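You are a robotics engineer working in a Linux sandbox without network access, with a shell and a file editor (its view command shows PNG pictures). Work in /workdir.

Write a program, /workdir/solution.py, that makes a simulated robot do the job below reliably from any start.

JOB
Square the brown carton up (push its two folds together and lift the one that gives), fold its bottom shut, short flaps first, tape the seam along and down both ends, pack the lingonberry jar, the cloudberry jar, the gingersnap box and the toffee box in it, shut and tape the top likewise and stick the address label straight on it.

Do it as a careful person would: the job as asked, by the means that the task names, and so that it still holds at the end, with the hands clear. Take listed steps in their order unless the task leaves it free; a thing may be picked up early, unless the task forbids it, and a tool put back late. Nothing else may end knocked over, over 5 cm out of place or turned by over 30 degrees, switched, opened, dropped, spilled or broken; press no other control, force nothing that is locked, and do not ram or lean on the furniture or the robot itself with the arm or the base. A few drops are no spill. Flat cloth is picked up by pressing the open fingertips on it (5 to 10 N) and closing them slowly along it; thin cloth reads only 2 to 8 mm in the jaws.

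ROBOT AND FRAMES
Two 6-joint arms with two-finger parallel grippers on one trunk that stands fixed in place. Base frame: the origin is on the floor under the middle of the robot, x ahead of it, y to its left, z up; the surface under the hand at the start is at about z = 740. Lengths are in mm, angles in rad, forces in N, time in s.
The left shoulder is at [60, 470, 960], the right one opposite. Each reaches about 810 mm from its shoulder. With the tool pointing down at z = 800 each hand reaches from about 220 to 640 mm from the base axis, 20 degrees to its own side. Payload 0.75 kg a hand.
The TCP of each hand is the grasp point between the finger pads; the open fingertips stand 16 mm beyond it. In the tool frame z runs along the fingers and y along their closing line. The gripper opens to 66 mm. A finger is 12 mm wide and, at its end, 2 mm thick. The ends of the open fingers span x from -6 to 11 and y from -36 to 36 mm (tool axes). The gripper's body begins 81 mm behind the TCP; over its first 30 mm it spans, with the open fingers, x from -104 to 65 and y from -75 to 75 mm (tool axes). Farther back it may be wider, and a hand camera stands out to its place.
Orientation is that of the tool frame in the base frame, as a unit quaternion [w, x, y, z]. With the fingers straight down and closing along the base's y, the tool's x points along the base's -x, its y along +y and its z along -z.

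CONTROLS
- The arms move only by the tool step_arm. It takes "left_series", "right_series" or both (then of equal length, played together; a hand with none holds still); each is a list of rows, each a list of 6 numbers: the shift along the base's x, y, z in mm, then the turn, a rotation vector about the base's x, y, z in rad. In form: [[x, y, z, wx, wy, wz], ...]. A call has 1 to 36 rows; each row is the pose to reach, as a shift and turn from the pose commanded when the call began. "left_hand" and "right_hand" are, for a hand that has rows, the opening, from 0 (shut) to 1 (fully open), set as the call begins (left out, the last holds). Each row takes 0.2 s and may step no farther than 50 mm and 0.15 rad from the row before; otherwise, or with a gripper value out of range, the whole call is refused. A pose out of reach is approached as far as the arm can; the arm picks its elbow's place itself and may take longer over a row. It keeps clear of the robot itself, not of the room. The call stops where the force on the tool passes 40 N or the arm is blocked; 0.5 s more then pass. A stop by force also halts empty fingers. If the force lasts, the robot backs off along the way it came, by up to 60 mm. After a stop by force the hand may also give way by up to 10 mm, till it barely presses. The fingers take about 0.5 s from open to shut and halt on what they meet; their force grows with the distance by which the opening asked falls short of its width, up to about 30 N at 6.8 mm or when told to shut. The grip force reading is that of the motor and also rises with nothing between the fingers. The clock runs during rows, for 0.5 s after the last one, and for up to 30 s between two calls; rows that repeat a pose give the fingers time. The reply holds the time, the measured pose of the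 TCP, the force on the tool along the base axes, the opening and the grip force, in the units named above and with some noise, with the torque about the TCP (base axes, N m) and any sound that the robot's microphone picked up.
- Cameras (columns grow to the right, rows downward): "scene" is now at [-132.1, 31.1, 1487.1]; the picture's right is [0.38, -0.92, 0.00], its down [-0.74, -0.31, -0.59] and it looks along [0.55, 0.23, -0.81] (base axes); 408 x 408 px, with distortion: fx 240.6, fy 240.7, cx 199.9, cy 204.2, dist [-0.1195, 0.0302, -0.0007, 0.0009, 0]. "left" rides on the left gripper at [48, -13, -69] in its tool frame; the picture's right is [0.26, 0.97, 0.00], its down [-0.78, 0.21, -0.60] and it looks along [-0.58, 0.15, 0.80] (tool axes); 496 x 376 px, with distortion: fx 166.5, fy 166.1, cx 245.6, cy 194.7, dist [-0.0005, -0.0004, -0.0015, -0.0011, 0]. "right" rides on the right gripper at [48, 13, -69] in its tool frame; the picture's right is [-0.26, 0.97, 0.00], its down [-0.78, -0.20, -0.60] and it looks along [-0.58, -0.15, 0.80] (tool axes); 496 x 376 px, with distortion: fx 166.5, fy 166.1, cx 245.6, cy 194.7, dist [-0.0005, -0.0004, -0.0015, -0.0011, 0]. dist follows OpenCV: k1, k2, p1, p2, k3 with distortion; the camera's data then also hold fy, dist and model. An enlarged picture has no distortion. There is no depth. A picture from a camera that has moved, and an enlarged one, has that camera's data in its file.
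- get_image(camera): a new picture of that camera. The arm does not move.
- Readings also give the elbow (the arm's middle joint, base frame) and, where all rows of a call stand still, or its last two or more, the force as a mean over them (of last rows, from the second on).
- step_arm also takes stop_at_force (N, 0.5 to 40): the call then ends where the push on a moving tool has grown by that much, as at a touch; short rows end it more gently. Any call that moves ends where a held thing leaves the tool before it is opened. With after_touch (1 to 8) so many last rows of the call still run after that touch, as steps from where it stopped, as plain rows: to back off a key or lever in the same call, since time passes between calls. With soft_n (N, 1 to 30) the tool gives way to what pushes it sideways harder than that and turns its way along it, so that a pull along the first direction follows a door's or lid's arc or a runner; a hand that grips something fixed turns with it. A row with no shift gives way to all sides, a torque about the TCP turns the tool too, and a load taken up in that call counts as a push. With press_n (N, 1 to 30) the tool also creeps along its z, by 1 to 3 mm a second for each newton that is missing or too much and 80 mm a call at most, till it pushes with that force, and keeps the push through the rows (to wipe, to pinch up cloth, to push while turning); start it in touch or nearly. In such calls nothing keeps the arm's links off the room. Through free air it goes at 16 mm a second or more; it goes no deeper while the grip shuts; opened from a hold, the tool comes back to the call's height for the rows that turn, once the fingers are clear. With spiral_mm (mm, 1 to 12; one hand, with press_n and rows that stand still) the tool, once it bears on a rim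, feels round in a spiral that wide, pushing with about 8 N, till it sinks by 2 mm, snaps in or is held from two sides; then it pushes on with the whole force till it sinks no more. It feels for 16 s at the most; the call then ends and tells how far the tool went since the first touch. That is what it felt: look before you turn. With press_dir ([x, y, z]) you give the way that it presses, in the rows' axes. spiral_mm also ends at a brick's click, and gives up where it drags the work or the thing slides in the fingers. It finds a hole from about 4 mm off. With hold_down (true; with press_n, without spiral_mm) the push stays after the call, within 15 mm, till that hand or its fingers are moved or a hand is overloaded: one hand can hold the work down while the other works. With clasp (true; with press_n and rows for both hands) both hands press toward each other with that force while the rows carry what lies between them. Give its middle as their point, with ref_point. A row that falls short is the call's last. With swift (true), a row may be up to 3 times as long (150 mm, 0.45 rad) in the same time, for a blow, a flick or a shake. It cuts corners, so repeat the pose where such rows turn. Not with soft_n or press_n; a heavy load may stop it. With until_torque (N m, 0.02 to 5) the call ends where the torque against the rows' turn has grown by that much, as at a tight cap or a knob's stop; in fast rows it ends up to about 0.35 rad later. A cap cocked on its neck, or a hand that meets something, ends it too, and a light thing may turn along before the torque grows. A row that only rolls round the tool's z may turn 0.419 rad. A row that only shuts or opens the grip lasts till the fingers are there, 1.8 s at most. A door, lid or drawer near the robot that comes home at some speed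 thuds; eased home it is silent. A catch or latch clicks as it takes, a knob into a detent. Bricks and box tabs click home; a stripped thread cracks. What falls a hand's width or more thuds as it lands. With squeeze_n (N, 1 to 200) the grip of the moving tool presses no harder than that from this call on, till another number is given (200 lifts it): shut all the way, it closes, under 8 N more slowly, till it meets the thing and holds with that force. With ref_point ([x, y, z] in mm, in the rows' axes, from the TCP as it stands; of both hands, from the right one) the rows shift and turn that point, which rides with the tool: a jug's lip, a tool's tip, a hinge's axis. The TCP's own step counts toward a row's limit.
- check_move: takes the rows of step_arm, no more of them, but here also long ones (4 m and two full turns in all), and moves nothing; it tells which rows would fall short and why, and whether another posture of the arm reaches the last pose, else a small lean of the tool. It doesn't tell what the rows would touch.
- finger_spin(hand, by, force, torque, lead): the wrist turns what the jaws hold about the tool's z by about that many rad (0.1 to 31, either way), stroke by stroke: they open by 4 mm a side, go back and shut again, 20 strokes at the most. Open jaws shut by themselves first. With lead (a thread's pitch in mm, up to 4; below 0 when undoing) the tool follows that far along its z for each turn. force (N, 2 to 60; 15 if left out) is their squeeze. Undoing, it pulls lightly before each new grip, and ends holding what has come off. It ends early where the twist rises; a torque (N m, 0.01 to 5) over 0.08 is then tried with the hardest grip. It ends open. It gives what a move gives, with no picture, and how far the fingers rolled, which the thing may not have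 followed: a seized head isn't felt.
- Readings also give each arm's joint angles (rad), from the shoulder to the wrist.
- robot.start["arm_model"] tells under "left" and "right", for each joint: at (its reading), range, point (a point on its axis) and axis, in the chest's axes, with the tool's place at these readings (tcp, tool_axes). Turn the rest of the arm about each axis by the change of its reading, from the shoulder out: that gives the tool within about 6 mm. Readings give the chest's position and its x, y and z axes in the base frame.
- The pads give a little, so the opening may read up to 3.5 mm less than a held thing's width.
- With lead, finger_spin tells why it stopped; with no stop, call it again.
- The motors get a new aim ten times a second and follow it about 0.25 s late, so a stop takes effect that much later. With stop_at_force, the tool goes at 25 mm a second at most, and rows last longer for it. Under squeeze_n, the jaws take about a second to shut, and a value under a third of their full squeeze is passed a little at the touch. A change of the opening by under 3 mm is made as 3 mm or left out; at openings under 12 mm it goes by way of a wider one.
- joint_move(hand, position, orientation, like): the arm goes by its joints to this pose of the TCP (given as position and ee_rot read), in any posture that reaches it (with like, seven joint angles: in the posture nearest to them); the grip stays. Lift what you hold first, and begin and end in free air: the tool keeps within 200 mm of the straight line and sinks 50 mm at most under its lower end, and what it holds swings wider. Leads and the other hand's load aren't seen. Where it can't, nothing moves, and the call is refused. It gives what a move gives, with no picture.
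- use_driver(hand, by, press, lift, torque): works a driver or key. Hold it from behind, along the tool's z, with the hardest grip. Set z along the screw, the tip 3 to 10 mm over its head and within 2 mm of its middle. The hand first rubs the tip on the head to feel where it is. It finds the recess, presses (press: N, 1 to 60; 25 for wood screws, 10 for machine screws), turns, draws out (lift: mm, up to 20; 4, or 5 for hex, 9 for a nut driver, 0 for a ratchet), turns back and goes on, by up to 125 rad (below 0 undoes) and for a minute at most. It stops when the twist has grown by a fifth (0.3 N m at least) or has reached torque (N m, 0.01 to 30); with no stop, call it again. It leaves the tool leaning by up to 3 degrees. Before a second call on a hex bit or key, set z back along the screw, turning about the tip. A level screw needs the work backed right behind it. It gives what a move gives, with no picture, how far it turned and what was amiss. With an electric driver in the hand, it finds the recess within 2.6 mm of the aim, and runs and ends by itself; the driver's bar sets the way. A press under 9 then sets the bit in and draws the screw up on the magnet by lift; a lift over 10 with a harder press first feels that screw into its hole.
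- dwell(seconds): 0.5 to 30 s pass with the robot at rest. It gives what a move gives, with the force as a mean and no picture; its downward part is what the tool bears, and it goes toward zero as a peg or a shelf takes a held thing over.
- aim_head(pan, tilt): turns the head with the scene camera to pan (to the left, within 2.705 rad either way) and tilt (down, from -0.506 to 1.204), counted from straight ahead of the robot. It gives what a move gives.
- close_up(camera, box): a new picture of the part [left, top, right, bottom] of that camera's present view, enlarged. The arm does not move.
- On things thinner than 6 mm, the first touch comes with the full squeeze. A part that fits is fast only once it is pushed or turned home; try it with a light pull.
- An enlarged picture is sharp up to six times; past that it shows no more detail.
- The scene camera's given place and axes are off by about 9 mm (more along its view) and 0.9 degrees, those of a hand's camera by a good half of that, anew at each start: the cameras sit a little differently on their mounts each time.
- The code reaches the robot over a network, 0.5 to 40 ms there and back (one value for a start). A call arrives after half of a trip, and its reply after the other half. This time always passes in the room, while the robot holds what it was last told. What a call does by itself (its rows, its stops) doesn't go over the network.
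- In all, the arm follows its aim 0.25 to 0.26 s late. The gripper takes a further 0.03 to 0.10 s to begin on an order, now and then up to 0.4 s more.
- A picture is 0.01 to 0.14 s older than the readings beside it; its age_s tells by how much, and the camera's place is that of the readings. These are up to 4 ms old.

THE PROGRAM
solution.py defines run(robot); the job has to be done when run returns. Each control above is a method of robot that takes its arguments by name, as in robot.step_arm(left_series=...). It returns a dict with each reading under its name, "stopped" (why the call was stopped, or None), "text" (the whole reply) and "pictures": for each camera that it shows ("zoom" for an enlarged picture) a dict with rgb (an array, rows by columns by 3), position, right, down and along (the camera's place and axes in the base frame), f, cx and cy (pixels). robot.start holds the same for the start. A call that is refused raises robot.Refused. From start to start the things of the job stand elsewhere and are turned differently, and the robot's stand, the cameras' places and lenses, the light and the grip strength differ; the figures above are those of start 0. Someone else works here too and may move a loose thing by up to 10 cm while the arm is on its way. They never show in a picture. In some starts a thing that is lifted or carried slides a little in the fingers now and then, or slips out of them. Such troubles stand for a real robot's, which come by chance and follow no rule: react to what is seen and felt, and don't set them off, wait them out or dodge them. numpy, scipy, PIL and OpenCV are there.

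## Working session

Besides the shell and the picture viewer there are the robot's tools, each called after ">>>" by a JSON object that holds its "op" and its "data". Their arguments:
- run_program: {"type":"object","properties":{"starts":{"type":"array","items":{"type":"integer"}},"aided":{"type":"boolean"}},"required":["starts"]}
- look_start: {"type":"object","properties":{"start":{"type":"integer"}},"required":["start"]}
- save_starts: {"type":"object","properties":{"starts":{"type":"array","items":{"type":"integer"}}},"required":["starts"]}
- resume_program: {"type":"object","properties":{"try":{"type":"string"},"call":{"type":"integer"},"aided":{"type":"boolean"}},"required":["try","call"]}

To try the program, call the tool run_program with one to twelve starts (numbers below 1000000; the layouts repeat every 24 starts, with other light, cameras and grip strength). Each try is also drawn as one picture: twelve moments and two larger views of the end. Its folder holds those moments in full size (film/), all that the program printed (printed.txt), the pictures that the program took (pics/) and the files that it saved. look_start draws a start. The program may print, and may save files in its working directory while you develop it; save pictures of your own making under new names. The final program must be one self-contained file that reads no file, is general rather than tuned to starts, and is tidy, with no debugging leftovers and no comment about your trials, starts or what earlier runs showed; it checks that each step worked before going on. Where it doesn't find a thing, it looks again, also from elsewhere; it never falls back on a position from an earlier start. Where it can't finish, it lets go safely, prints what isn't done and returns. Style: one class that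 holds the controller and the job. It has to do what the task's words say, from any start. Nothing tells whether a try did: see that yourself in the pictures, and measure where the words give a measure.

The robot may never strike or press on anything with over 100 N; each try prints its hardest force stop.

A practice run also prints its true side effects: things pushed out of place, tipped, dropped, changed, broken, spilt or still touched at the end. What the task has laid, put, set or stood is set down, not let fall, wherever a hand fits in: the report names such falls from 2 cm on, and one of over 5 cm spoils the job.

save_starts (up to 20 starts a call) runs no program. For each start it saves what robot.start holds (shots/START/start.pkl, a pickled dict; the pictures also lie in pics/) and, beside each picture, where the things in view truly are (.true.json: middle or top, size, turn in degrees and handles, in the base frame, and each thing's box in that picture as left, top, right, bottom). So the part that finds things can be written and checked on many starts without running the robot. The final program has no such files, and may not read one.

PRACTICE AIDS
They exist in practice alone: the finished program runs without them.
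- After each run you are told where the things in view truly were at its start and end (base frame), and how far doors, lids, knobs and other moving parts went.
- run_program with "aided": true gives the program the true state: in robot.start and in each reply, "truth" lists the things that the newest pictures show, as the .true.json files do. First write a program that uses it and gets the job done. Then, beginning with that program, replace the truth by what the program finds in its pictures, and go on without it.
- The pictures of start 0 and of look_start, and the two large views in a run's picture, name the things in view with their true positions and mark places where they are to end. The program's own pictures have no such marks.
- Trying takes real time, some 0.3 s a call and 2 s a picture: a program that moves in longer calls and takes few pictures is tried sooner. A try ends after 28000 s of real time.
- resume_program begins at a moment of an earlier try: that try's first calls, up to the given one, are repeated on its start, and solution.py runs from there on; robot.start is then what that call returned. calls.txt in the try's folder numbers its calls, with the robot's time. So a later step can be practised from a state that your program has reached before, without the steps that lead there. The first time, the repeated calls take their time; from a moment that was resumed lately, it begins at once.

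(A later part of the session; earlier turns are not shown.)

```bash
cd /workdir/dev; cat c5_job.py
```

```text
class Job:
    # ------------------------------------------------------- what steps share

    def pick(self, what, ways, grips, touch=(), without=(), **options):
        """The way with the most room for a step: its key, its paths and the postures in which it begins."""
        grips = grips if isinstance(grips, dict) else dict.fromkeys(HANDS, grips)
        room, key, paths, tracks = self.choose(ways, self.obstacles('carton', *without), list(touch), openings=grips, **options)
        if room < -8:
            raise Failed(f'there is no room to {what}')
        return key, paths, {h: t[0] for h, t in tracks.items()}

    def begin(self, starts, opening):
        """Bring hands to where a step begins; a hand that has no part in it waits aside."""
        self.park(*[h for h in HANDS if h not in starts])
        self.travel(starts, opening if isinstance(opening, dict) else dict.fromkeys(starts, opening))

    def go_to_carton(self, starts, opening):
        self.begin(starts, opening)
        self.confirm_carton()

    def leave_carton(self, expected, *others):
        self.set_carton(expected)
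        self.park(*HANDS)
        self.see_carton(*others)

    def work(self, poses, **options):
        """Follow poses that are given in the carton's floor frame."""
        self.follow(on_floor(self.carton, poses), **options)

    def press(self, poses, stride, **options):
        """The same where the hands may be held up; says whether they may still press harder."""
        went = self.play(self.trace(on_floor(self.carton, poses), stride), **options)
        return went and max(np.linalg.norm(self.reading[h + '_ft_force']) for h in poses[0]) < 31

    def rise(self, hands, by, stride=12):
        self.follow({h: [raised(self.aimed(h), by)] for h in hands}, stride=stride)

    def reach_across(self):
        return np.linalg.norm(np.subtract(*[position + axes @ TOE for position, axes in map(self.pose, HANDS)]))

    def touch_down(self, poses):
        """Lower the hands to about these poses, till they bear on something; gives how far each then is above its pose."""
        def pressing(hand):
            return vec(-self.lag(hand)[2] / 3.5, self.reading[hand + '_ft_force'][2] / 9)

        self.work([lifted(poses, 22)])
        self.work([lifted(poses, 7)], stride=4, rest=1)
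        free, loose = {h: pressing(h) for h in poses}, list(poses)
        for height in np.arange(5, -18, -2):
            self.work([{h: raised(poses[h], height) for h in loose}], rest=1)
            loose = [h for h in loose if (pressing(h) - free[h]).max() < 1]
            if not loose:
                return {h: self.pose(h)[0][2] - TABLE - poses[h][0][2] for h in poses}
        raise Failed('a hand finds nothing to bear on')

    # ---------------------------------------------------------- squaring it up

    def squaring(self):
        """Where the flat carton is to be squared up, and how far it is shoved meanwhile."""
        if 'flat' not in self.places:
            self.places['flat'] = self.squaring_place(self.carton)[1]
        if self.places['flat'] is None:
            raise Failed('there is no room to square the carton up')
        return self.places['flat']

    def drag(self):
        goal = self.squaring()[0]
        _, paths, starts = self.pick('drag the carton', self.drag_ways(self.carton, goal), 66)
        self.go_to_carton(starts, 66)
        level = self.touch_down({h: relative(self.carton['floor'], path[1]) for h, path in paths.items()})
        self.follow({h: [raised(pose, level[h] - 1.5) for pose in path[2:]] for h, path in paths.items()}, stride=7, press_n=8, press_dir=[0, 0, -1])
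        self.rise(paths, 65)
        for hand in paths:
            self.take_in(hand, 1.0)
        self.leave_carton(goal, self.carton)

    def square_up(self):
        before, lean = self.carton, self.carton['lean']
        shove = self.squaring()[1] if lean < FLAT else 0
        keys, paths, starts = self.pick('square the carton up', self.square_ways(self.carton, shove), 0)
        self.go_to_carton(starts, 0)
        if lean >= FLAT:
            self.touch_down({'left': raised(relative(self.carton['floor'], paths['left'][1]), -1)})
            self.follow({'right': paths['right'][1:2]})
        elif self.lift_fold(shove, keys, (6.5, 7.5, 5.5, 6.5, 8.5)[self.tries['square_up', None] % 5 - 1]):
            lean = 60
        else:
            return self.leave_carton(before, *leaning(before))
        self.bend_over(shove, keys, lean)
        self.leave_carton(squared(before, shove), *leaning(before))

    def lift_fold(self, shove, keys, height):
        """Push the flat carton's folds together, the right one at this height, and lift it; says whether it came up."""
        def at(lean, squeeze, sink=2.5):
            return {h: raised(self.at_fold(h, lean, squeeze, shove, *keys[h]), level[h] - sink * (h == 'left')) for h in HANDS}

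        level = dict.fromkeys(HANDS, 0.0)
        level = self.touch_down({h: raised(pose, -(pose[0] + pose[1] @ HEEL)[2]) for h, pose in at(2, -12).items()})
        lean = math.degrees((height - 2) / 140)
        self.work([at(lean, -12)], stride=1)
        pressed, flat = 0.0, None
        for squeeze in range(5, 56, 3):
            gentle = self.press([at(lean + 0.24 * max(0.0, pressed - 5), squeeze)], 4, rest=1)
            pressed = self.reach_across() - 340 + squeeze
            if pressed > 8:
                flat = flat or self.reach_across()
                if self.reach_across() < flat - 3:
                    break
                if pressed > 40 or not gentle:
                    self.call('dwell', seconds=3)
                    break
        self.press([at(22, 0.7 * squeeze), at(35, 0.35 * squeeze)], 6)
        if self.has_opened():
            self.work([at(48, 4), at(60, 2, 0)], stride=6)
            return True
        self.rise(['right'], 30)
        self.work([at(45, -12)], stride=6)
        self.rise(HANDS, 60)
        return False

    def bend_over(self, shove, keys, lean):
        """Take the carton well past square, so that it is about square when it has sprung back."""
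        def at(*leans):
            return [{h: self.at_fold(h, a, 2 * (a < 85), shove, *keys[h]) for h in HANDS} for a in leans]

        self.work(at(*[a for a in (20, 35, 48, 60, 70, 80, 88, 95, 102, 110, 120) if a > min(lean, 119)]), stride=6)
        for lean in (130, 138, 146):
            if not self.press(at(lean), 6):
                break
        self.work(at(lean - 12, 110, 100, 89), stride=8)
        self.work([{h: (p + vec(SIDE[h] * 14, 0, 6), r) for h, (p, r) in at(88)[0].items()}])

    # ------------------------------------------------------ carrying the carton

    def workplace(self):
        """The carton as it is to stand while its next end is shut."""
        top = UPRIGHT if BOTTOM_UP in self.taped else BOTTOM_UP
        if top not in self.places:
            self.places[top] = self.working_place(top)[1]
        if self.places[top] is None:
            raise Failed('there is no room to work on the carton')
        return self.places[top]

    def stand_up(self):
        """One carry toward the workplace: straight there, or first to where the carton can be turned, or up on its end."""
        before, goal = self.carton, self.workplace()
        if before['top'] is None:
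            place = self.turning_place(before, goal['top'])[1] if self.tries['stand_up', None] % 3 else before
            if place is not before and place is not None:
                goal = place
            elif min(self.carrying_room(before, goal), self.room_for(self.pinch_ways(before, goal), 30, 0)) < 6:
                goal = self.standing_place(before, goal['top'])[1]
        if goal is None:
            raise Failed('there is no room to stand the carton up')
        _, paths, starts = self.pick('carry the carton', self.pinch_ways(before, goal), 30)
        (hand, path), = paths.items()
        self.go_to_carton(starts, 30)
        self.settle(hand)
        self.follow({hand: path[1:2]}, stride=8)
        self.grip({hand: 0})
        self.follow({hand: path[2:-2]}, stride=15)
        self.follow({hand: path[-2:-1]}, stride=4)
        self.grip({hand: 30})
        self.follow({hand: path[-1:]}, stride=12)
        self.leave_carton({**goal, 'upper': before['upper'].copy()}, before)

    def roll_over(self):
        before, goal = self.carton, self.lying_place(self.carton)[1]
        if goal is None:
            raise Failed('there is no room to turn the carton over')
        _, paths, starts = self.pick('turn the carton over', self.roll_over_ways(before, goal), 32)
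        self.go_to_carton(starts, 32)
        self.follow({h: p[1:2] for h, p in paths.items()})
        self.settle(*HANDS)
        self.follow({h: p[2:3] for h, p in paths.items()}, stride=4)
        self.bear({h: -SIDE[h] * 11 * before['floor'][1][:, 0] for h in HANDS})
        clasped = self.reach_across()
        for k in range(3, len(paths['left']) - 2):
            self.follow({h: p[k:k + 1] for h, p in paths.items()}, stride=8, swing=0.06)
            if self.reach_across() < clasped - 8:
                break
        self.bear(dict.fromkeys(HANDS))
        across = unit(self.pose('right')[0] - self.pose('left')[0])
        self.follow({h: [(self.aimed(h)[0] + SIDE[h] * 22 * across, self.aimed(h)[1])] for h in HANDS}, stride=6)
        self.rise(HANDS, 50)
        self.leave_carton(goal, before)

    # ---------------------------------------------------------------- the flaps

    def with_flaps(self, angle, *which):
        return {**self.carton, 'upper': np.where(np.isin(np.arange(4), which), angle, self.carton['upper'])}

    def fold_short_flaps(self):
        def at(*angles):
            return [{h: self.at_short_flap(h, top, a, *keys[h]) for h in HANDS} for a in angles]

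        top = self.carton['top']
        keys, _, starts = self.pick('fold the short flaps', self.short_flap_ways(self.carton), 66)
        self.go_to_carton(starts, 66)
        self.work(at(-25))
        self.work(at(*range(-15, 121, 15)), stride=10)
        self.work(at(135, 145, 155, 163) if top == BOTTOM_UP else at(135, 144), stride=4)
        self.call('dwell', seconds=4)
        self.work(at(125, 105, 80, 50), stride=12)
        self.rise(HANDS, 50)
        self.leave_carton(self.with_flaps(90 if top == BOTTOM_UP else 80, 1, 3))

    def fold_long_flaps(self):
        empty = self.carton['top'] == BOTTOM_UP
        (first, side, *_), paths, starts = self.pick('fold a long flap', self.first_flap_ways(self.carton), 50, carton_boxes(self.carton, *SIDES))
        second = OTHER[first]
        self.go_to_carton(starts, {first: ASTRIDE * empty, second: 30 if empty else 66})
        self.follow({h: p[1:2] for h, p in paths.items()}, stride=10)
        if empty:
            self.grip({second: 0})
        self.follow({first: paths[first][2:]}, stride=8)
        self.bear({first: -14 * UP})
        if empty:
            self.grip({second: 30})
        self.follow({second: paths[second][:1]}, stride=12)
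        self.set_carton(self.with_flaps(90, 1 + side))
        _, path, starts = self.pick('fold the other long flap', self.long_flap_ways(self.carton, second, -side), 0,
                                    self.arm_boxes(first, self.aim[first]), enough=10)
        paths.update(path)
        self.travel(starts, {second: 0})
        self.follow({second: paths[second][1:]}, stride=8)
        self.bear({second: -8 * UP})
        self.bear(dict.fromkeys(HANDS))
        self.follow({h: [p[-1], p[-2], p[-4], raised(p[-5], 10), raised(p[-5], 50)] for h, p in paths.items()}, stride=12)
        self.leave_carton(self.with_flaps(48, 0, 2))

    def splay(self):
        def at(*angles):
            return [{h: self.at_long_flap(h, UPRIGHT, a, 55, *keys[h], True) for h in HANDS} for a in angles]

        keys, _, starts = self.pick('bend the long flaps out', self.splay_ways(self.carton), 0)
        self.go_to_carton(starts, 0)
        self.work(at(20, *range(0, -111, -22)), stride=8)
        self.call('dwell', seconds=4)
        self.work(at(-85, -60, -35), stride=10)
        self.rise(HANDS, 60)
        self.leave_carton(self.with_flaps(SPLAYED[0], 0, 2))

    # ------------------------------------------------------------------- taping

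    def take_gun(self):
        self.see('gun')
        _, paths, starts = self.pick('take the tape gun', self.gun_ways(self.things['gun']), 45, without=('gun',), bends={'right': 1}, enough=5)
        path = paths['right']
        self.begin(starts, 45)
        self.confirm('gun', 'right')
        self.follow({'right': [raised(path[1], 35)]})
        self.settle('right')
        self.follow({'right': path[1:2]}, stride=10)
        self.grip({'right': 0}, 5)
        if abs(self.width('right') - HANDLE) > 4:
            raise Failed('the hand has not got the tape gun by its handle')
        self.places.setdefault('gun', self.things['gun'])
        self.follow({'right': path[2:-1]}, stride=10, swing=0.06)
        del self.world['gun']
        self.set_grasp(GUN_GRASP)
        self.opening['right'] = HANDLE
        self.follow({'right': path[-1:]}, stride=12)

    def put_gun_back(self):
        """It is laid down the way it was taken up, so that its nose is on the table before the hand gets steep."""
        self.see_grasp()
        grasp = self.grasp
        self.set_grasp(None)
        ways = ((key, {'right': paths['right'][::-1]}) for key, paths in self.gun_ways(self.places['gun'], grasp))
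        key, _, starts = self.pick('put the tape gun back', ways, 45, bends={'right': 1}, enough=5)
        self.set_grasp(grasp)
        self.travel(starts, pace=0.6)
        self.see_grasp()
        path = dict(self.gun_ways(self.places['gun'], self.grasp))[key]['right'][::-1]
        self.follow({'right': path[1:2]}, stride=10)
        self.set_grasp(None)
        self.set_thing('gun', self.places['gun'])
        self.follow({'right': path[2:-1]}, stride=8, swing=0.06)
        self.grip({'right': 45}, 4)
        self.follow({'right': path[-1:]}, stride=12)
        self.park('right')
        self.see('gun')

    def roller(self):
        """The roller's middle in the carton's floor frame, as the arm's readings have it."""
        return relative(self.carton['floor'], within(within(self.pose('right'), self.grasp), (ROLLER, np.eye(3))))[0]

    def guide(self, *stations, **options):
        """Take the roller through stations (way, lean, off), and note how far it strays from the seam."""
        self.work([{'right': self.at_seam(self.grasp, self.carton['top'], *s, self.steer, self.tilt)} for s in stations], **options)
        self.steer = np.clip(self.steer - 0.8 * self.roller()[1], -16, 16)
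        if self.width('right') < HANDLE - 8:
            raise Failed('the tape gun has slipped out')

    def stick(self, way, lean):
        """Press the roller on till the tape is heard to take; gives the depth of the push."""
        self.guide((way, lean, 8), stride=10, rest=1)
        middle, normal = outline(self.carton['top'], way)
        for off in np.arange(-3, -46, -3):
            self.guide((way, lean, off), stride=3, rest=1)
            if 'rip' in self.heard() or (self.roller() - middle) @ normal - off > 20:
                return off
        raise Failed('the tape does not take')

    def roll_on(self, off, *stations):
        """Roll the tape on through stations (way, lean), pressing deeper wherever it isn't heard to run."""
        for station in stations:
            self.guide((*station, off), stride=6)
            for _ in range(3):
                if 'rip' in self.heard():
                    break
                off -= 4
                self.guide((*station, off), stride=3, rest=1)
        return off

    def hold_down(self, hold, clear):
        top = self.carton['top']
        self.travel({'left': self.posture('left', within(self.carton['floor'], self.on_top(top, clear + 20, *hold)))}, {'left': 66})
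        self.work([{'left': self.on_top(top, z, *hold)} for z in (clear, -5)], stride=9)
        self.bear({'left': -13 * UP})

    def let_go(self):
        self.bear({'left': None})
        self.rise(['left'], 40, 9)
        self.set_carton(self.with_flaps(90, *range(4)))
        self.park('left')

    def tape(self):
        """One strip: up the right end, along the seam and down the left end, while the left hand holds the carton."""
        before, top, shut = self.carton, self.carton['top'], self.with_flaps(90, *range(4))
        self.take_gun()
        self.see_grasp()
        (lean, hold), _, starts = self.pick('tape the right end', self.first_end_ways(shut, self.grasp), {'left': 66, 'right': HANDLE},
                                            carton_boxes(shut), bends=TAPING)
        self.travel({'right': starts['right']}, pace=0.6)
        self.confirm_carton()
        self.hold_down(hold, 45)
        self.see_grasp(True)
        self.steer = self.tilt = 0.0
        off = self.stick(FIRST, lean)
        self.guide((FIRST - 12, lean, off - 2), (FIRST - 14, lean, 8), (112, lean, 14), stride=6)
        self.stick(130, lean)
        self.guide((128, lean, 12), (110, 0.7 * lean, 16), (92, -10, 16), stride=8)
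        off = self.roll_on(self.stick(92, -10) - 9, (68, -5), (44, 0), (20, 0))
        self.let_go()
        self.roll_on(off, (-3, 5), (-26, 10), (-49, 10), (-72, 10), (-95, 10))
        _, lean, self.tilt, hold = self.last_end_way(self.carton, self.grasp, self.obstacles('carton'))
        self.steer = 0.0
        self.guide((-95, 15, 11), (-111, 35, 12), (-125, lean, 12), (-134, lean, 12), stride=7)
        self.hold_down(hold, 10)
        self.roll_on(self.stick(-134, lean) - 5, (LAST, lean))
        self.guide((LAST, lean, 16), stride=5)
        self.let_go()
        self.work([{'right': self.cutting(self.grasp, top)}], stride=10)
        self.put_gun_back()
        self.see_carton(before)
        if self.is_taped():
            self.taped.add(top)

    # ------------------------------------------------------------------ packing

    def take_item(self, hand, name, dips):
        room, dip, paths, tracks = self.item_room(hand, name, self.things[name], dips)
        if room < -8:
            raise Failed(f'there is no room to take the {name}')
        self.begin({hand: tracks[hand][0]}, min(66, SIZES[name][1] + 16))
        above, on = [(position + self.confirm(name, hand), axes) for position, axes in paths[hand][:1]] * 2
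        on = raised(above, -75)
        self.follow({hand: [raised(on, 35)]})
        self.settle(hand)
        self.follow({hand: [on]}, stride=8)
        self.grip({hand: 0}, 6, squeeze_n=200 if 'jar' in name else 9)
        if not self.has_item(hand, name):
            raise Failed(f'the hand has not got the {name}')
        self.opening[hand] = SIZES[name][1]
        del self.world[name]
        self.load[hand] = name, self.things[name], [above, on]
        self.held[hand] = placed(relative(self.item_grasp(name, dip), (np.zeros(3), np.eye(3))), [block(-SIZES[name] / 2, SIZES[name] / 2)])
        self.follow({hand: [above]}, stride=10)

    def has_item(self, hand, name):
        return -(12 if 'jar' in name else 6) < self.width(hand) - SIZES[name][1] < 4

    def set_item(self, hand, name, frame, path):
        self.travel({hand: self.posture(hand, path[0])}, pace=0.8)
        if not self.has_item(hand, name):
            raise Failed(f'the {name} has slipped out')
        self.follow({hand: path[1:-1] + [raised(path[-1], 12)]}, stride=12)
        self.settle(hand)
        self.follow({hand: path[-1:]}, stride=4)
        self.grip({hand: SIZES[name][1] + 10}, 4, squeeze_n=200)
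        self.held[hand], self.load[hand] = [], None
        self.follow({hand: path[-2::-1]}, stride=10)
        self.set_thing(name, (frame[0], rz(yaw_of(frame))))
        self.park(hand)

    def pack(self):
        """Put the next item in, or pass it on to where the right hand can take it."""
        name = ITEMS[len(self.packed)]
        self.see(name)
        room, (dip, frame), paths, _ = self.packing_way(name)
        if self.item_room('right', name, self.things[name], [dip])[0] < 5 - 5 * (self.tries['pack', name] > 1):
            _, place, dips = self.passing_place(name, dip)
            if place is None:
                raise Failed(f'there is no room to pass the {name} on')
            _, dip, paths, _ = self.item_room('left', name, place, dips)
            self.take_item('left', name, [dip])
            self.set_item('left', name, place, paths['left'])
        else:
            self.take_item('right', name, [dip])
            self.set_item('right', name, frame, paths['right'])
            self.packed.append(name)
        self.see_carton()

    # ---------------------------------------------------------------- labelling

    def label(self):
        self.see('label')
        key, paths, starts = self.pick('take the label', self.peel_ways(self.things['label']), 20,
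                                       self.world['label'] + self.world['carton'], ('label',))
        path = paths['left']
        self.begin(starts, 20)
        self.confirm('label')
        self.follow({'left': path[1:2]})
        self.settle('left')
        self.follow({'left': path[2:3]}, stride=6)
        self.grip({'left': 0}, 5)
        self.follow({'left': path[3:]}, stride=6)
        self.lay_label(key)
        self.labelled = self.find_label()

    def lay_label(self, key):
        """The label's free end is laid on first, and held by the right hand while the left one lets go."""
        def on(x, z=0.0):
            return {'right': raised(self.on_label(x, y, skew, dip), z)}

        y, free, slope = LABEL_PLACE, LABEL[1] - LABEL_PINCH, 33 - key[1]
        skew, dip = self.pick('wipe the label', self.wipe_ways(y), 44, carton_boxes(self.carton))[0]
        self.travel({'left': self.posture('left', within(self.carton['floor'], self.over_top(key, y, 95, 0, 20)))}, pace=0.6)
        self.settle('left')
        for angles in ((38, 32), (26, 20), (14, 8, 2)):
            self.work([{'left': self.over_top(key, y, free * sin(a), np.interp(a, (5, 30), (slope, 0)), free * (1 - cos(a)) - 2)} for a in angles], stride=5)
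        self.travel({'right': self.posture('right', within(self.carton['floor'], on(30, 40)['right']))}, {'right': 44})
        self.work([on(30, 2), on(30, -7)], stride=6)
        self.grip({'left': 13})
        self.work([{'left': self.over_top(key, y, height, slope, x)} for height, x in ((3, -28), (12, -60), (50, -70))], stride=5)
        self.work([on(30, 12)])
        self.park('left')
        for x in range(48, -49, -16):
            self.work([on(x, 10), on(x, -2)], stride=6)
            self.bear({'right': -6 * UP})
            self.push.clear()
            self.work([on(x, 10)], stride=6)
        self.work([on(-48, 22), on(50, 22)], grips={'right': 6})
        self.work([on(50, -4), on(-52, -4), on(-52, 30)], stride=6)
        self.leave_carton(self.carton)

    # ------------------------------------------------------------------ the job

    def init_job(self):
        self.carton, self.places, self.load = None, {}, dict.fromkeys(HANDS)
        self.taped, self.packed, self.labelled = set(), [], False
        self.steer = self.tilt = 0.0
        self.tries = collections.Counter()

    def astray(self, place, step):
        """Whether the carton is too far from a place; the more often it was taken there, the less exact it has to be."""
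        off, tries = relative(self.carton['floor'], place['floor']), self.tries[step, self.carton['top']]
        return tries < 4 and (np.linalg.norm(off[0]) > 14 + 7 * tries or abs(yaw_of(off)) > 5 + 2 * tries)

    def next_step(self):
        """What the carton, as it was last seen, needs next."""
        top, lean, flaps = (self.carton[k] for k in ('top', 'lean', 'upper'))
        if top is None:
            if lean < FLAT and self.astray(self.squaring()[0], 'drag'):
                return self.drag
            return self.square_up if lean < 74 else self.stand_up
        if top in self.taped:
            return self.roll_over if top == BOTTOM_UP else self.label
        if not self.packed and np.abs(flaps).max() < 25 and self.astray(self.workplace(), 'stand_up'):
            return self.stand_up
        if top == UPRIGHT and len(self.packed) < len(ITEMS):
            return self.splay if max(flaps[::2]) > -35 and not self.packed else self.pack
        if min(flaps[::2]) > 25:
            return self.tape
        return self.fold_short_flaps if min(flaps[1::2]) < 62 else self.fold_long_flaps

    def let_everything_go(self):
        """After a mishap: put down what the hands carry, take them off the carton and bring them aside."""
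        self.push.clear()
        if self.grasp is not None and self.width('right') < HANDLE - 8:
            self.set_grasp(None)
        for hand in HANDS:
            if self.load[hand] and not self.has_item(hand, self.load[hand][0]):
                self.held[hand], self.load[hand] = [], None
            if not self.held[hand]:
                self.grip({hand: np.clip(self.width(hand) + 16, 30, 66)}, squeeze_n=200)
        for hand in HANDS:
            with contextlib.suppress(Failed):
                self.rise([hand], 30)
                self.rise([hand], 50)
        self.park(*[h for h in HANDS if not self.held[h]])
        if self.grasp is not None:
            self.put_gun_back()
        for hand in HANDS:
            if self.load[hand]:
                self.set_item(hand, *self.load[hand])

    def do_job(self):
        mishaps = 0
        while not self.labelled:
            try:
                step = self.next_step()
                key = step.__name__, ITEMS[len(self.packed)] if step == self.pack else self.carton['top']
                self.tries[key] += 1
                if self.tries[key] > 6:
                    return print(f'Giving up: {step.__name__.replace("_", " ")} does not come off.')
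                step()
            except Failed as mishap:
                print(f'Mishap: {mishap}.')
                mishaps += 1
                self.let_everything_go()
                if mishaps > 10:
                    return None
                self.take_stock()
        return None
```

```bash
cd /workdir/dev; cat c6_see.py c7_fit.py
```

```text
# Colours as logarithms beside the table's wood: lightness, red over green and green over blue, and how far they may stray.
HUES = {'card': ((-0.12, -0.01, -0.03), (0.35, 0.06, 0.12)), 'blue': ((-0.35, -0.58, -0.74), (0.5, 0.22, 0.25)),
        'green': ((-0.25, -0.5, -0.12), (0.5, 0.15, 0.2)), 'gold': ((-0.15, 0.03, 0.57), (0.6, 0.1, 0.25), (0.2, -0.17, 0.2), (0.3, 0.08, 0.25)),
        'white': ((0.58, -0.24, -0.32), (0.3, 0.12, 0.18)), 'dark': ((-0.35, -0.28, -0.39), (0.35, 0.1, 0.14)),
        'tape': ((-0.38, 0.18, 0.42), (0.45, 0.1, 0.22))}
# The height of each thing's frame above the table, and the turns in which it is sought.
THINGS = {'carton': (0, -90, 50), 'gun': (GUN_HEIGHT, 0, 60), 'label': (75, -90, 50), 'leaflet': (0, -90, 40), 'tub': (0, 0, 30),
          **{name: (8 + SIZES[name][2] / 2, 0, 90 * ('box' in name)) for name in ITEMS}, 'board': (4, 0, 90)}
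BULK = {'gun': GUN, 'label': [block((-60, -35, -75), (60, 85, 0)), block((-38, -57, -2), (38, 0, 0))],
        'leaflet': placed((np.zeros(3), rx(-15)), [block((-215, 0, 0), (215, 20, 280))]),
        'tub': [block((-135, -85, 0), (135, 85, 85))], 'board': [block((-110, -85, -4), (110, 85, 4))]}


def polyline(*corners, step=12.0):
    """Points along edges, each with the edge's direction."""
    lines = []
    for a, b in zip(np.array(corners, float), np.array(corners[1:], float)):
        count = math.ceil(np.linalg.norm(b - a) / step)
        lines += [np.r_[a + (b - a) * (k + 0.5) / count, unit(b - a)] for k in range(count)]
    return np.array(lines)


def rectangle(x0, y0, x1, y1, z, step=12.0):
    return polyline((x0, y0, z), (x1, y0, z), (x1, y1, z), (x0, y1, z), (x0, y0, z), step=step)


def circle(x, y, z, radius, count=20):
    return np.array([(x + radius * cos(a), y + radius * sin(a), z, -sin(a), cos(a), 0) for a in np.arange(count) * 360 / count])


def box_edges(box, step):
    middle, axes, (x, y, z) = box
    edges = np.concatenate([rectangle(-x, -y, x, y, -z, step), rectangle(-x, -y, x, y, z, step)]
                           + [polyline((u, v, -z), (u, v, z), step=step) for u in (-x, x) for v in (-y, y)])
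    return moved((middle, axes), edges)


def moved(frame, edges):
    return np.hstack([frame[0] + edges[:, :3] @ frame[1].T, edges[:, 3:] @ frame[1].T])


def hidden(eye, points, boxes):
    """Which points lie behind boxes, seen from the eye."""
    behind = np.zeros(len(points), bool)
    for middle, axes, half in boxes:
        start, way = (eye - middle) @ axes, (points - eye) @ axes + 1e-9
        a, b = (-half - start) / way, (half - start) / way
        enter, leave = np.minimum(a, b).max(axis=1), np.minimum(np.maximum(a, b).min(axis=1), 1)
        behind |= (leave - np.maximum(enter, 0)) * np.linalg.norm(way, axis=1) > 1.0
    return behind


def marks_of(name):
    """How a thing looks from above, in its own frame: its edges, and spots by their hue."""
    if 'jar' in name:
        return circle(0, 0, 33, 21.7), {'gold': np.r_[circle(0, 0, 33, 16, 8), circle(0, 0, 33, 6, 3)]}
    if 'box' in name:
        x, y, z = SIZES[name] / 2
        return (np.r_[rectangle(-x, -y, x, y, z, 9), rectangle(-0.84 * x, -0.72 * y, 0.84 * x, 0.72 * y, z, 16)],
                {'blue' if 'ginger' in name else 'green': rectangle(-0.92 * x, -0.86 * y, 0.92 * x, 0.86 * y, z, 14)})
    if name == 'board':
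        return rectangle(-110, -85, 110, 85, 4, 16), {'dark': rectangle(-103, -78, 103, 78, 4, 30)}
    if name == 'label':
        return (np.r_[rectangle(-38, -57, 38, 57, 0), polyline((-60, -30, 0), (-60, 85, 0), (60, 85, 0), (60, -30, 0), step=18)],
                {'white': rectangle(-34, -53, 34, 53, 0, 30), 'dark': polyline((-50, -25, 0), (-50, 72, 0), (50, 72, 0), (50, -25, 0), step=25)})
    if name == 'gun':
        return (np.r_[circle(40, 8.5, 25, 54), circle(40, 8.5, 26, 35), polyline((-150, -29, 15), (-20, -29, 15)), polyline((-150, -7, 15), (-20, -7, 15))],
                {'tape': circle(40, 8.5, 25, 45, 10), 'blue': np.r_[circle(40, 8.5, 26, 24, 6), polyline((-150, -18, 18), (-20, -18, 18), step=15)]})
    if name == 'leaflet':
        back = rx(75)
        return (moved((np.zeros(3), back), polyline((-210, 120, 0), (-210, 0, 0), (210, 0, 0), (210, 120, 0), step=20)),
                {'white': moved((np.zeros(3), back), polyline((-190, 110, 0), (-190, 22, 0), (190, 22, 0), (190, 110, 0), step=30))})
    if name == 'tub':
        return rectangle(-130, -80, 130, 80, 66, 20), {'white': polyline((120, 80, 40), (-130, 80, 40), (-130, -70, 40), step=25)}
    slots = [polyline((x, s * 55, 12), (x, s * 120, 12), step=9) for x in (37.5, 42.5) for s in (1, -1)]
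    return (np.concatenate([polyline((40, 119, 12), (-98, 119, 7), (-98, -119, 7), (40, -119, 12), (238, -119, 12), (238, 119, 12), (40, 119, 12), step=16), *slots]),
            {'card': np.r_[rectangle(-85, -105, 225, 105, 10, 60), rectangle(-30, -25, 170, 25, 10, 70)]})


class Sight:
    MAP_ORIGIN, MAP_STEP, MAP_SIZE = vec(900, 720, TABLE), 1.5, (510, 1120)

    # ----------------------------------------------------------------- sight

    def prepared(self, view, camera='scene'):
        """A view without distortion, with its colours beside the wood's and with the directions of its edges."""
        rgb = view['rgb']
        if 'dist' in view:
            matrix = np.array([[view['f'], 0, view['cx']], [0, view['fy'], view['cy']], [0, 0, 1]])
            rgb = cv2.undistort(rgb, matrix, np.array(view['dist'], float))
        colours = ((np.log(rgb + np.float32(10)) - self.wood[camera]) @ np.array([[1 / 3, 1, 0], [1 / 3, -1, 1], [1 / 3, 0, -1]])).astype(np.float32)
        smooth = cv2.GaussianBlur(colours, (0, 0), 0.9)
        gx, gy = (cv2.Sobel(smooth, -1, *order) * np.float32((1, 1.6, 1)) / 8 for order in ((1, 0), (0, 1)))
        xx, yy, xy = (gx * gx).sum(axis=2), (gy * gy).sum(axis=2), (gx * gy).sum(axis=2)
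        edges = np.dstack([yy - xx, -2 * xy]) / (cv2.GaussianBlur(xx + yy, (0, 0), 2) + 0.02**2)[..., None]
        return {**{k: v for k, v in view.items() if k != 'dist'}, 'rgb': rgb, 'colours': smooth, 'edges': edges / 2, 'layers': {}}

    @staticmethod
    def layer(view, name, blur):
        """The view's edges, or its likeness to a hue, blurred by so many pixels."""
        blur = 1.4 ** round(math.log(max(blur, 0.5), 1.4))
        if (name, blur) not in view['layers']:
            if name == 'edges':
                plain = view['edges'] * math.hypot(1, blur / 1.3)
            else:
                plain = np.max([np.exp(-0.5 * (((view['colours'] - middle) / spread)**2).sum(axis=2))
                                for middle, spread in np.reshape(np.float32(HUES[name]), (-1, 2, 3))], axis=0)
            view['layers'][name, blur] = cv2.GaussianBlur(plain, (0, 0), blur)
        return view['layers'][name, blur]

    def likeness(self, view, marks, origins, axes, coarse=0.0):
        """How well marks that are placed at each of the frames fit the view: about 1 at best, and 0 by chance."""
        camera = np.array([view['f'] * view['right'] + view['cx'] * view['along'],
                           view.get('fy', view['f']) * view['down'] + view['cy'] * view['along'], view['along']])
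        turned, shift = (camera @ axes).astype(np.float32), ((origins - view['position']) @ camera.T).astype(np.float32)[..., None]
        blur = 0.45 * coarse * view['f'] / np.median(shift[:, 2])

        def read(name, points, blur):
            u, v, w = np.moveaxis(turned @ points[:, :3].T.astype(np.float32) + shift, 1, 0)
            w = np.maximum(w, 1)
            u, v = u / w, v / w
            return u, v, cv2.remap(self.layer(view, name, blur), u, v, cv2.INTER_LINEAR)

        edges, spots = marks
        u, v, seen = read('edges', edges, blur)
        du, dv, dw = np.moveaxis(turned @ edges[:, 3:].T.astype(np.float32), 1, 0)
        du, dv = du - u * dw, dv - v * dw
        score = np.clip((seen[..., 0] * (du * du - dv * dv) + seen[..., 1] * 2 * du * dv) / (du * du + dv * dv + 1e-6), -0.2, 1).mean(axis=1)
        if not spots:
            return score
        return 0.5 * score + 0.5 * np.mean([read(hue, points, blur / 3)[2].mean(axis=1) for hue, points in spots.items()], axis=0)

    def align(self, sights, frame, reach, swing):
        """Shift a frame in its plane by up to `reach` and turn it by up to `swing` degrees, till the marks of each
        (view, marks) fit best: the score and the frame."""
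        radius = max(np.linalg.norm(marks[0][:, :2], axis=1).max() for _, marks in sights)
        step = min(np.clip(radius / 9, 6, 16), max(np.max(reach) / 8, 3))
        steps = vec(step, step, math.degrees(step / radius) * (swing > 0))
        limits = np.r_[np.broadcast_to(reach, 2), swing]
        moves = np.stack(np.meshgrid(*[np.linspace(-m, m, 1 + 2 * math.ceil(m / max(s, 1e-6))) for m, s in zip(limits, steps)]), -1).reshape(-1, 3)
        around = np.array(list(itertools.product((-1, 0, 1), repeat=3)))
        for keep in (150, 60, 25, 10, 4, 2, 1):
            scores = np.concatenate([np.mean([self.likeness(view, marks, frame[0] + part[:, :2] @ frame[1][:, :2].T, frame[1] @ rz(part[:, 2]), steps[0])
                                              for view, marks in sights], axis=0) for part in np.array_split(moves, 1 + len(moves) // 4000)])
            best = np.argsort(-scores)[:keep]
            score, move = scores[best[0]], moves[best[0]]
            steps = steps / 2
            moves = np.unique((moves[best, None] + around * steps).reshape(-1, 3).round(3), axis=0)
        return float(score), within(frame, (vec(*move[:2], 0), rz(move[2])))

    def map_grid(self):
        v, u = np.mgrid[:self.MAP_SIZE[0], :self.MAP_SIZE[1]]
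        return self.MAP_ORIGIN - self.MAP_STEP * np.dstack([v, u, 0 * u])

    @staticmethod
    def mosaic(views, grid):
        rgb = np.zeros(grid.shape, np.uint8)
        for view in views:
            part = resample(view, grid)
            seen = cv2.erode(part.max(axis=2), np.ones((5, 5), np.uint8)) > 0
            rgb[seen] = part[seen]
        return rgb

    def chart(self, views):
        """Pictures that were taken from one place, put together as the view of a camera that looks straight down."""
        eye = views[0]['position']
        row, column, height = (self.MAP_ORIGIN - eye) / self.MAP_STEP
        return {'rgb': self.mosaic(views, self.map_grid()), 'position': eye, 'right': vec(0, -1, 0), 'down': vec(-1, 0, 0),
                'along': -UP, 'f': -height, 'cx': column, 'cy': row}

    def wood_colour(self, pictures):
        return np.median(np.log(np.concatenate([rgb[self.grain(rgb)[1] > 0] for rgb in pictures]) + np.float32(10)), axis=0)

    def zoom(self, point, width):
        """An enlarged picture from the head, of so many mm round a point."""
        view = self.corrected('scene', self.overview)
        half = width / 2 * view['f'] / np.linalg.norm(point - view['position'])
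        u, v = np.clip(project(view, point)[0], half + 1, view['rgb'].shape[0] - 1 - half)
        return self.enlarged('scene', (u - half, v - half, u + half, v + half))

    def table_pictures(self):
        return [self.zoom(vec(440, y, TABLE), width) for y, width in ((-100, 1500), (-450, 560), (370, 540), (-40, 500))]

    def locate(self, view, name):
        """The score and frame of a thing, wherever it is on the table; a jar isn't sought where the other one stands."""
        height, yaw, swing = THINGS[name]
        if name == ITEMS[3] and ITEMS[2] in self.things:
            u, v = project(view, self.things[ITEMS[2]][0] + 33 * UP)[0].astype(int)
            view = {**view, 'colours': cv2.circle(view['colours'].copy(), (u, v), 25, (0, 0, 0), -1), 'layers': {}}
        middle, reach = vec(500, -130), (730, 300) if yaw else (300, 730)
        if name in ITEMS[2:] + ('board',) and self.things.keys() & ITEMS:
            middle, reach = np.mean([self.things[n][0][:2] for n in self.things.keys() & ITEMS], axis=0), 30 if name == 'board' else 230
        return self.align([(view, marks_of(name))], (vec(*middle, TABLE + height), rz(yaw)), reach, swing)

    def find_table_edge(self, view):
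        """Nothing may be set down nearer than where the wood begins, if that is in sight."""
        wooden = (np.abs(view['colours'][:, 200:800, 1:]) < (0.1, 0.15)).all(axis=2).mean(axis=1) > 0.3
        edge = self.MAP_ORIGIN[0] - self.MAP_STEP * np.flatnonzero(np.convolve(wooden, np.ones(21), 'same') > 10.5)[-1]
        self.world['gap'] = [block((0, -900, 0), (edge, 900, TABLE + 2))] if edge > 235 else []

    def set_thing(self, name, frame):
        self.things[name] = frame
        if name == 'carton':
            self.set_carton(lying_carton(*frame[0][:2], yaw_of(frame), 2.0))
        else:
            self.world[name] = item_boxes(name, frame) if name in ITEMS else placed(frame, BULK[name])

    def survey(self, pictures):
        """Find everything on the table; gives the names of what wasn't found."""
        view = self.chart([self.corrected('scene', p) for p in pictures])
        self.wood.setdefault('scene', self.wood_colour([view['rgb'][150:430, 150:900]]))
        view, missing = self.prepared(view), []
        self.find_table_edge(view)
        for name in THINGS:
            score, frame = self.locate(view, name)
            self.note(name, score, frame)
            if score > (0.2 if name == 'board' else 0.4):
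                self.set_thing(name, frame)
            else:
                missing.append(name)
        return missing

def changed(carton, floor=None, **parts):
    """The carton at another place, with another lean or with other flap angles."""
    floor, new = floor or carton['floor'], {**carton, **parts}
    place = (*floor[0][:2], yaw_of(floor))
    remade = lying_carton(*place, new['lean']) if new['top'] is None else standing_carton(*place, new['top'], lean=new['lean'])
    return {**new, 'floor': remade['floor'], 'frame': remade['frame']}


def carton_edges(carton, like=None, only=None):
    """Points on the carton's edges, or on those of one upper flap. Which folds show is judged by the carton `like`."""
    like, edges = like or carton, []
    for (side, part), (middle, axes, (x, _, z)) in carton_panels(carton).items():
        k, way = SIDES.index(side), 1 if part == 'upper' else -1
        if only not in (None, (side, part)) or (part == 'lower' and like['lower'][k] > 80):
            continue
        if part == 'wall':
            own = [polyline((x + 2.5, -0.5, -z), (x + 2.5, -0.5, z), step=7.3)]
            own += [polyline((-x, -0.5, w * (z + 1.5)), (x, -0.5, w * (z + 1.5)), step=8.3)
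                    for w, end in ((1, 'upper'), (-1, 'lower')) if abs(like[end][k]) > 20]
        elif part == 'upper' and min(like['upper']) > 75:
            continue
        else:
            own = [polyline((-x, 0, way * z), (x, 0, way * z), step=7.3)] + [polyline((u, 0, -z), (u, 0, z), step=10.3) for u in (-x, x)]
        edges.append(moved((middle + CARD / 2 * UP, axes), np.concatenate(own)))
    return np.concatenate(edges or [np.zeros((0, 6))])


def sheets(carton):
    """The carton's panels, thinned so that they don't hide their own edges."""
    return [(middle, axes, vec(half[0] - 1, 0.6, half[2] - 1.5)) for middle, axes, half in carton_boxes(carton)]


class Fit:
    def screens(self, *without):
        """What may hide something from the head: the robot and the things on the table."""
        arms = [(m, r, half + 6) for h in HANDS for m, r, half in self.arm_boxes(h, self.joints(h))]
        return (arms + [block((-300, -900, 0), (186, 900, 790))]
                + [b for name in (*ITEMS, 'gun', 'label') if name not in without for b in self.world.get(name, ())])

    def polish(self, sights, edges_at, spread, stiffness=0.5):
        """Vary some numbers from zero by about their spread, till the edges that they give fit each (view, which
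        edges it shows) best: the score and the numbers."""
        edges = [edges_at(values) for values in np.vstack([0 * spread, np.diag(spread)])]
        random, mean, scatter = np.random.default_rng(0), 0 * spread, np.eye(len(spread))
        parts = []
        for view, shown in sights:
            pixels = np.array([project(view, e[shown, :3]) for e in edges])
            du, dv = (project(view, edges[0][shown, :3] + edges[0][shown, 3:]) - pixels[0]).T
            parts.append((view, pixels[0], pixels[1:] - pixels[0], np.column_stack([du * du - dv * dv, 2 * du * dv]) / (du * du + dv * dv + 1e-9)[:, None]))
        for blur in (2.7, 2.0, 1.4, 1.4, 1.0, 1.0, 0.7):
            tries = random.multivariate_normal(mean, scatter, 500)
            fits = np.hstack([(cv2.remap(self.layer(view, 'edges', blur), (pixels + np.tensordot(tries, slopes, 1)).astype(np.float32), None,
                                         cv2.INTER_LINEAR) * ways).sum(axis=2).clip(-0.2, 1) for view, pixels, slopes, ways in parts])
            best = np.argsort(stiffness * (tries**2).sum(axis=1) - fits.sum(axis=1))[:50]
            mean, scatter = tries[best].mean(axis=0), 1.5 * np.cov(tries[best].T)
        return fits[best].mean(), mean * spread

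    def flap_angle(self, view, carton, k, screens):
        """The angle of an upper flap; the farther it is from the carton's, the plainer it has to show."""
        def fit(angle):
            bent = {**carton, 'upper': np.where(np.arange(4) == k, angle, carton['upper'])}
            edges = carton_edges(bent, {**carton, 'upper': np.zeros(4)}, (SIDES[k], 'upper'))
            edges = edges[~hidden(view['position'], edges[:, :3], screens + sheets(bent))]
            gain = len(edges) and len(edges) * (self.likeness(view, (edges, {}), np.zeros((1, 3)), np.eye(3)[None], 5)[0] - 0.25)
            return gain - min(abs(angle - carton['upper'][k]) / 8, 7)
        return max(np.arange(-84, 110, 2.0), key=fit)

    def fit_carton(self, view, carton, reach, swing, flaps, screens):
        """Bring a guess of the carton, and of the upper flaps named, to agree with a view: the score and the carton."""
        def shown(edges):
            return ~hidden(view['position'], edges[:, :3], screens + sheets(carton))

        def varied(values):
            return changed(carton, within(carton['floor'], (vec(*values[:2], 0), rz(values[2]))),
                           lean=carton['lean'] + values[3], upper=carton['upper'] + values[4:])

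        edges = carton_edges(carton)
        marks = moved(relative(carton['floor'], (np.zeros(3), np.eye(3))), edges[shown(edges)]), {}
        carton = changed(carton, self.align([(view, marks)], carton['floor'], reach, swing)[1])
        for size in (1.0, 0.6):
            score, values = self.polish([(view, shown(carton_edges(carton)))], lambda v: carton_edges(varied(v), carton),
                                        size * vec(6, 4, 2, 4, 4, 4, 4, 4))
            carton = varied(values)
            for k in flaps if size == 1 else ():
                carton['upper'][k] = self.flap_angle(view, carton, k, screens)
        return score, carton
```

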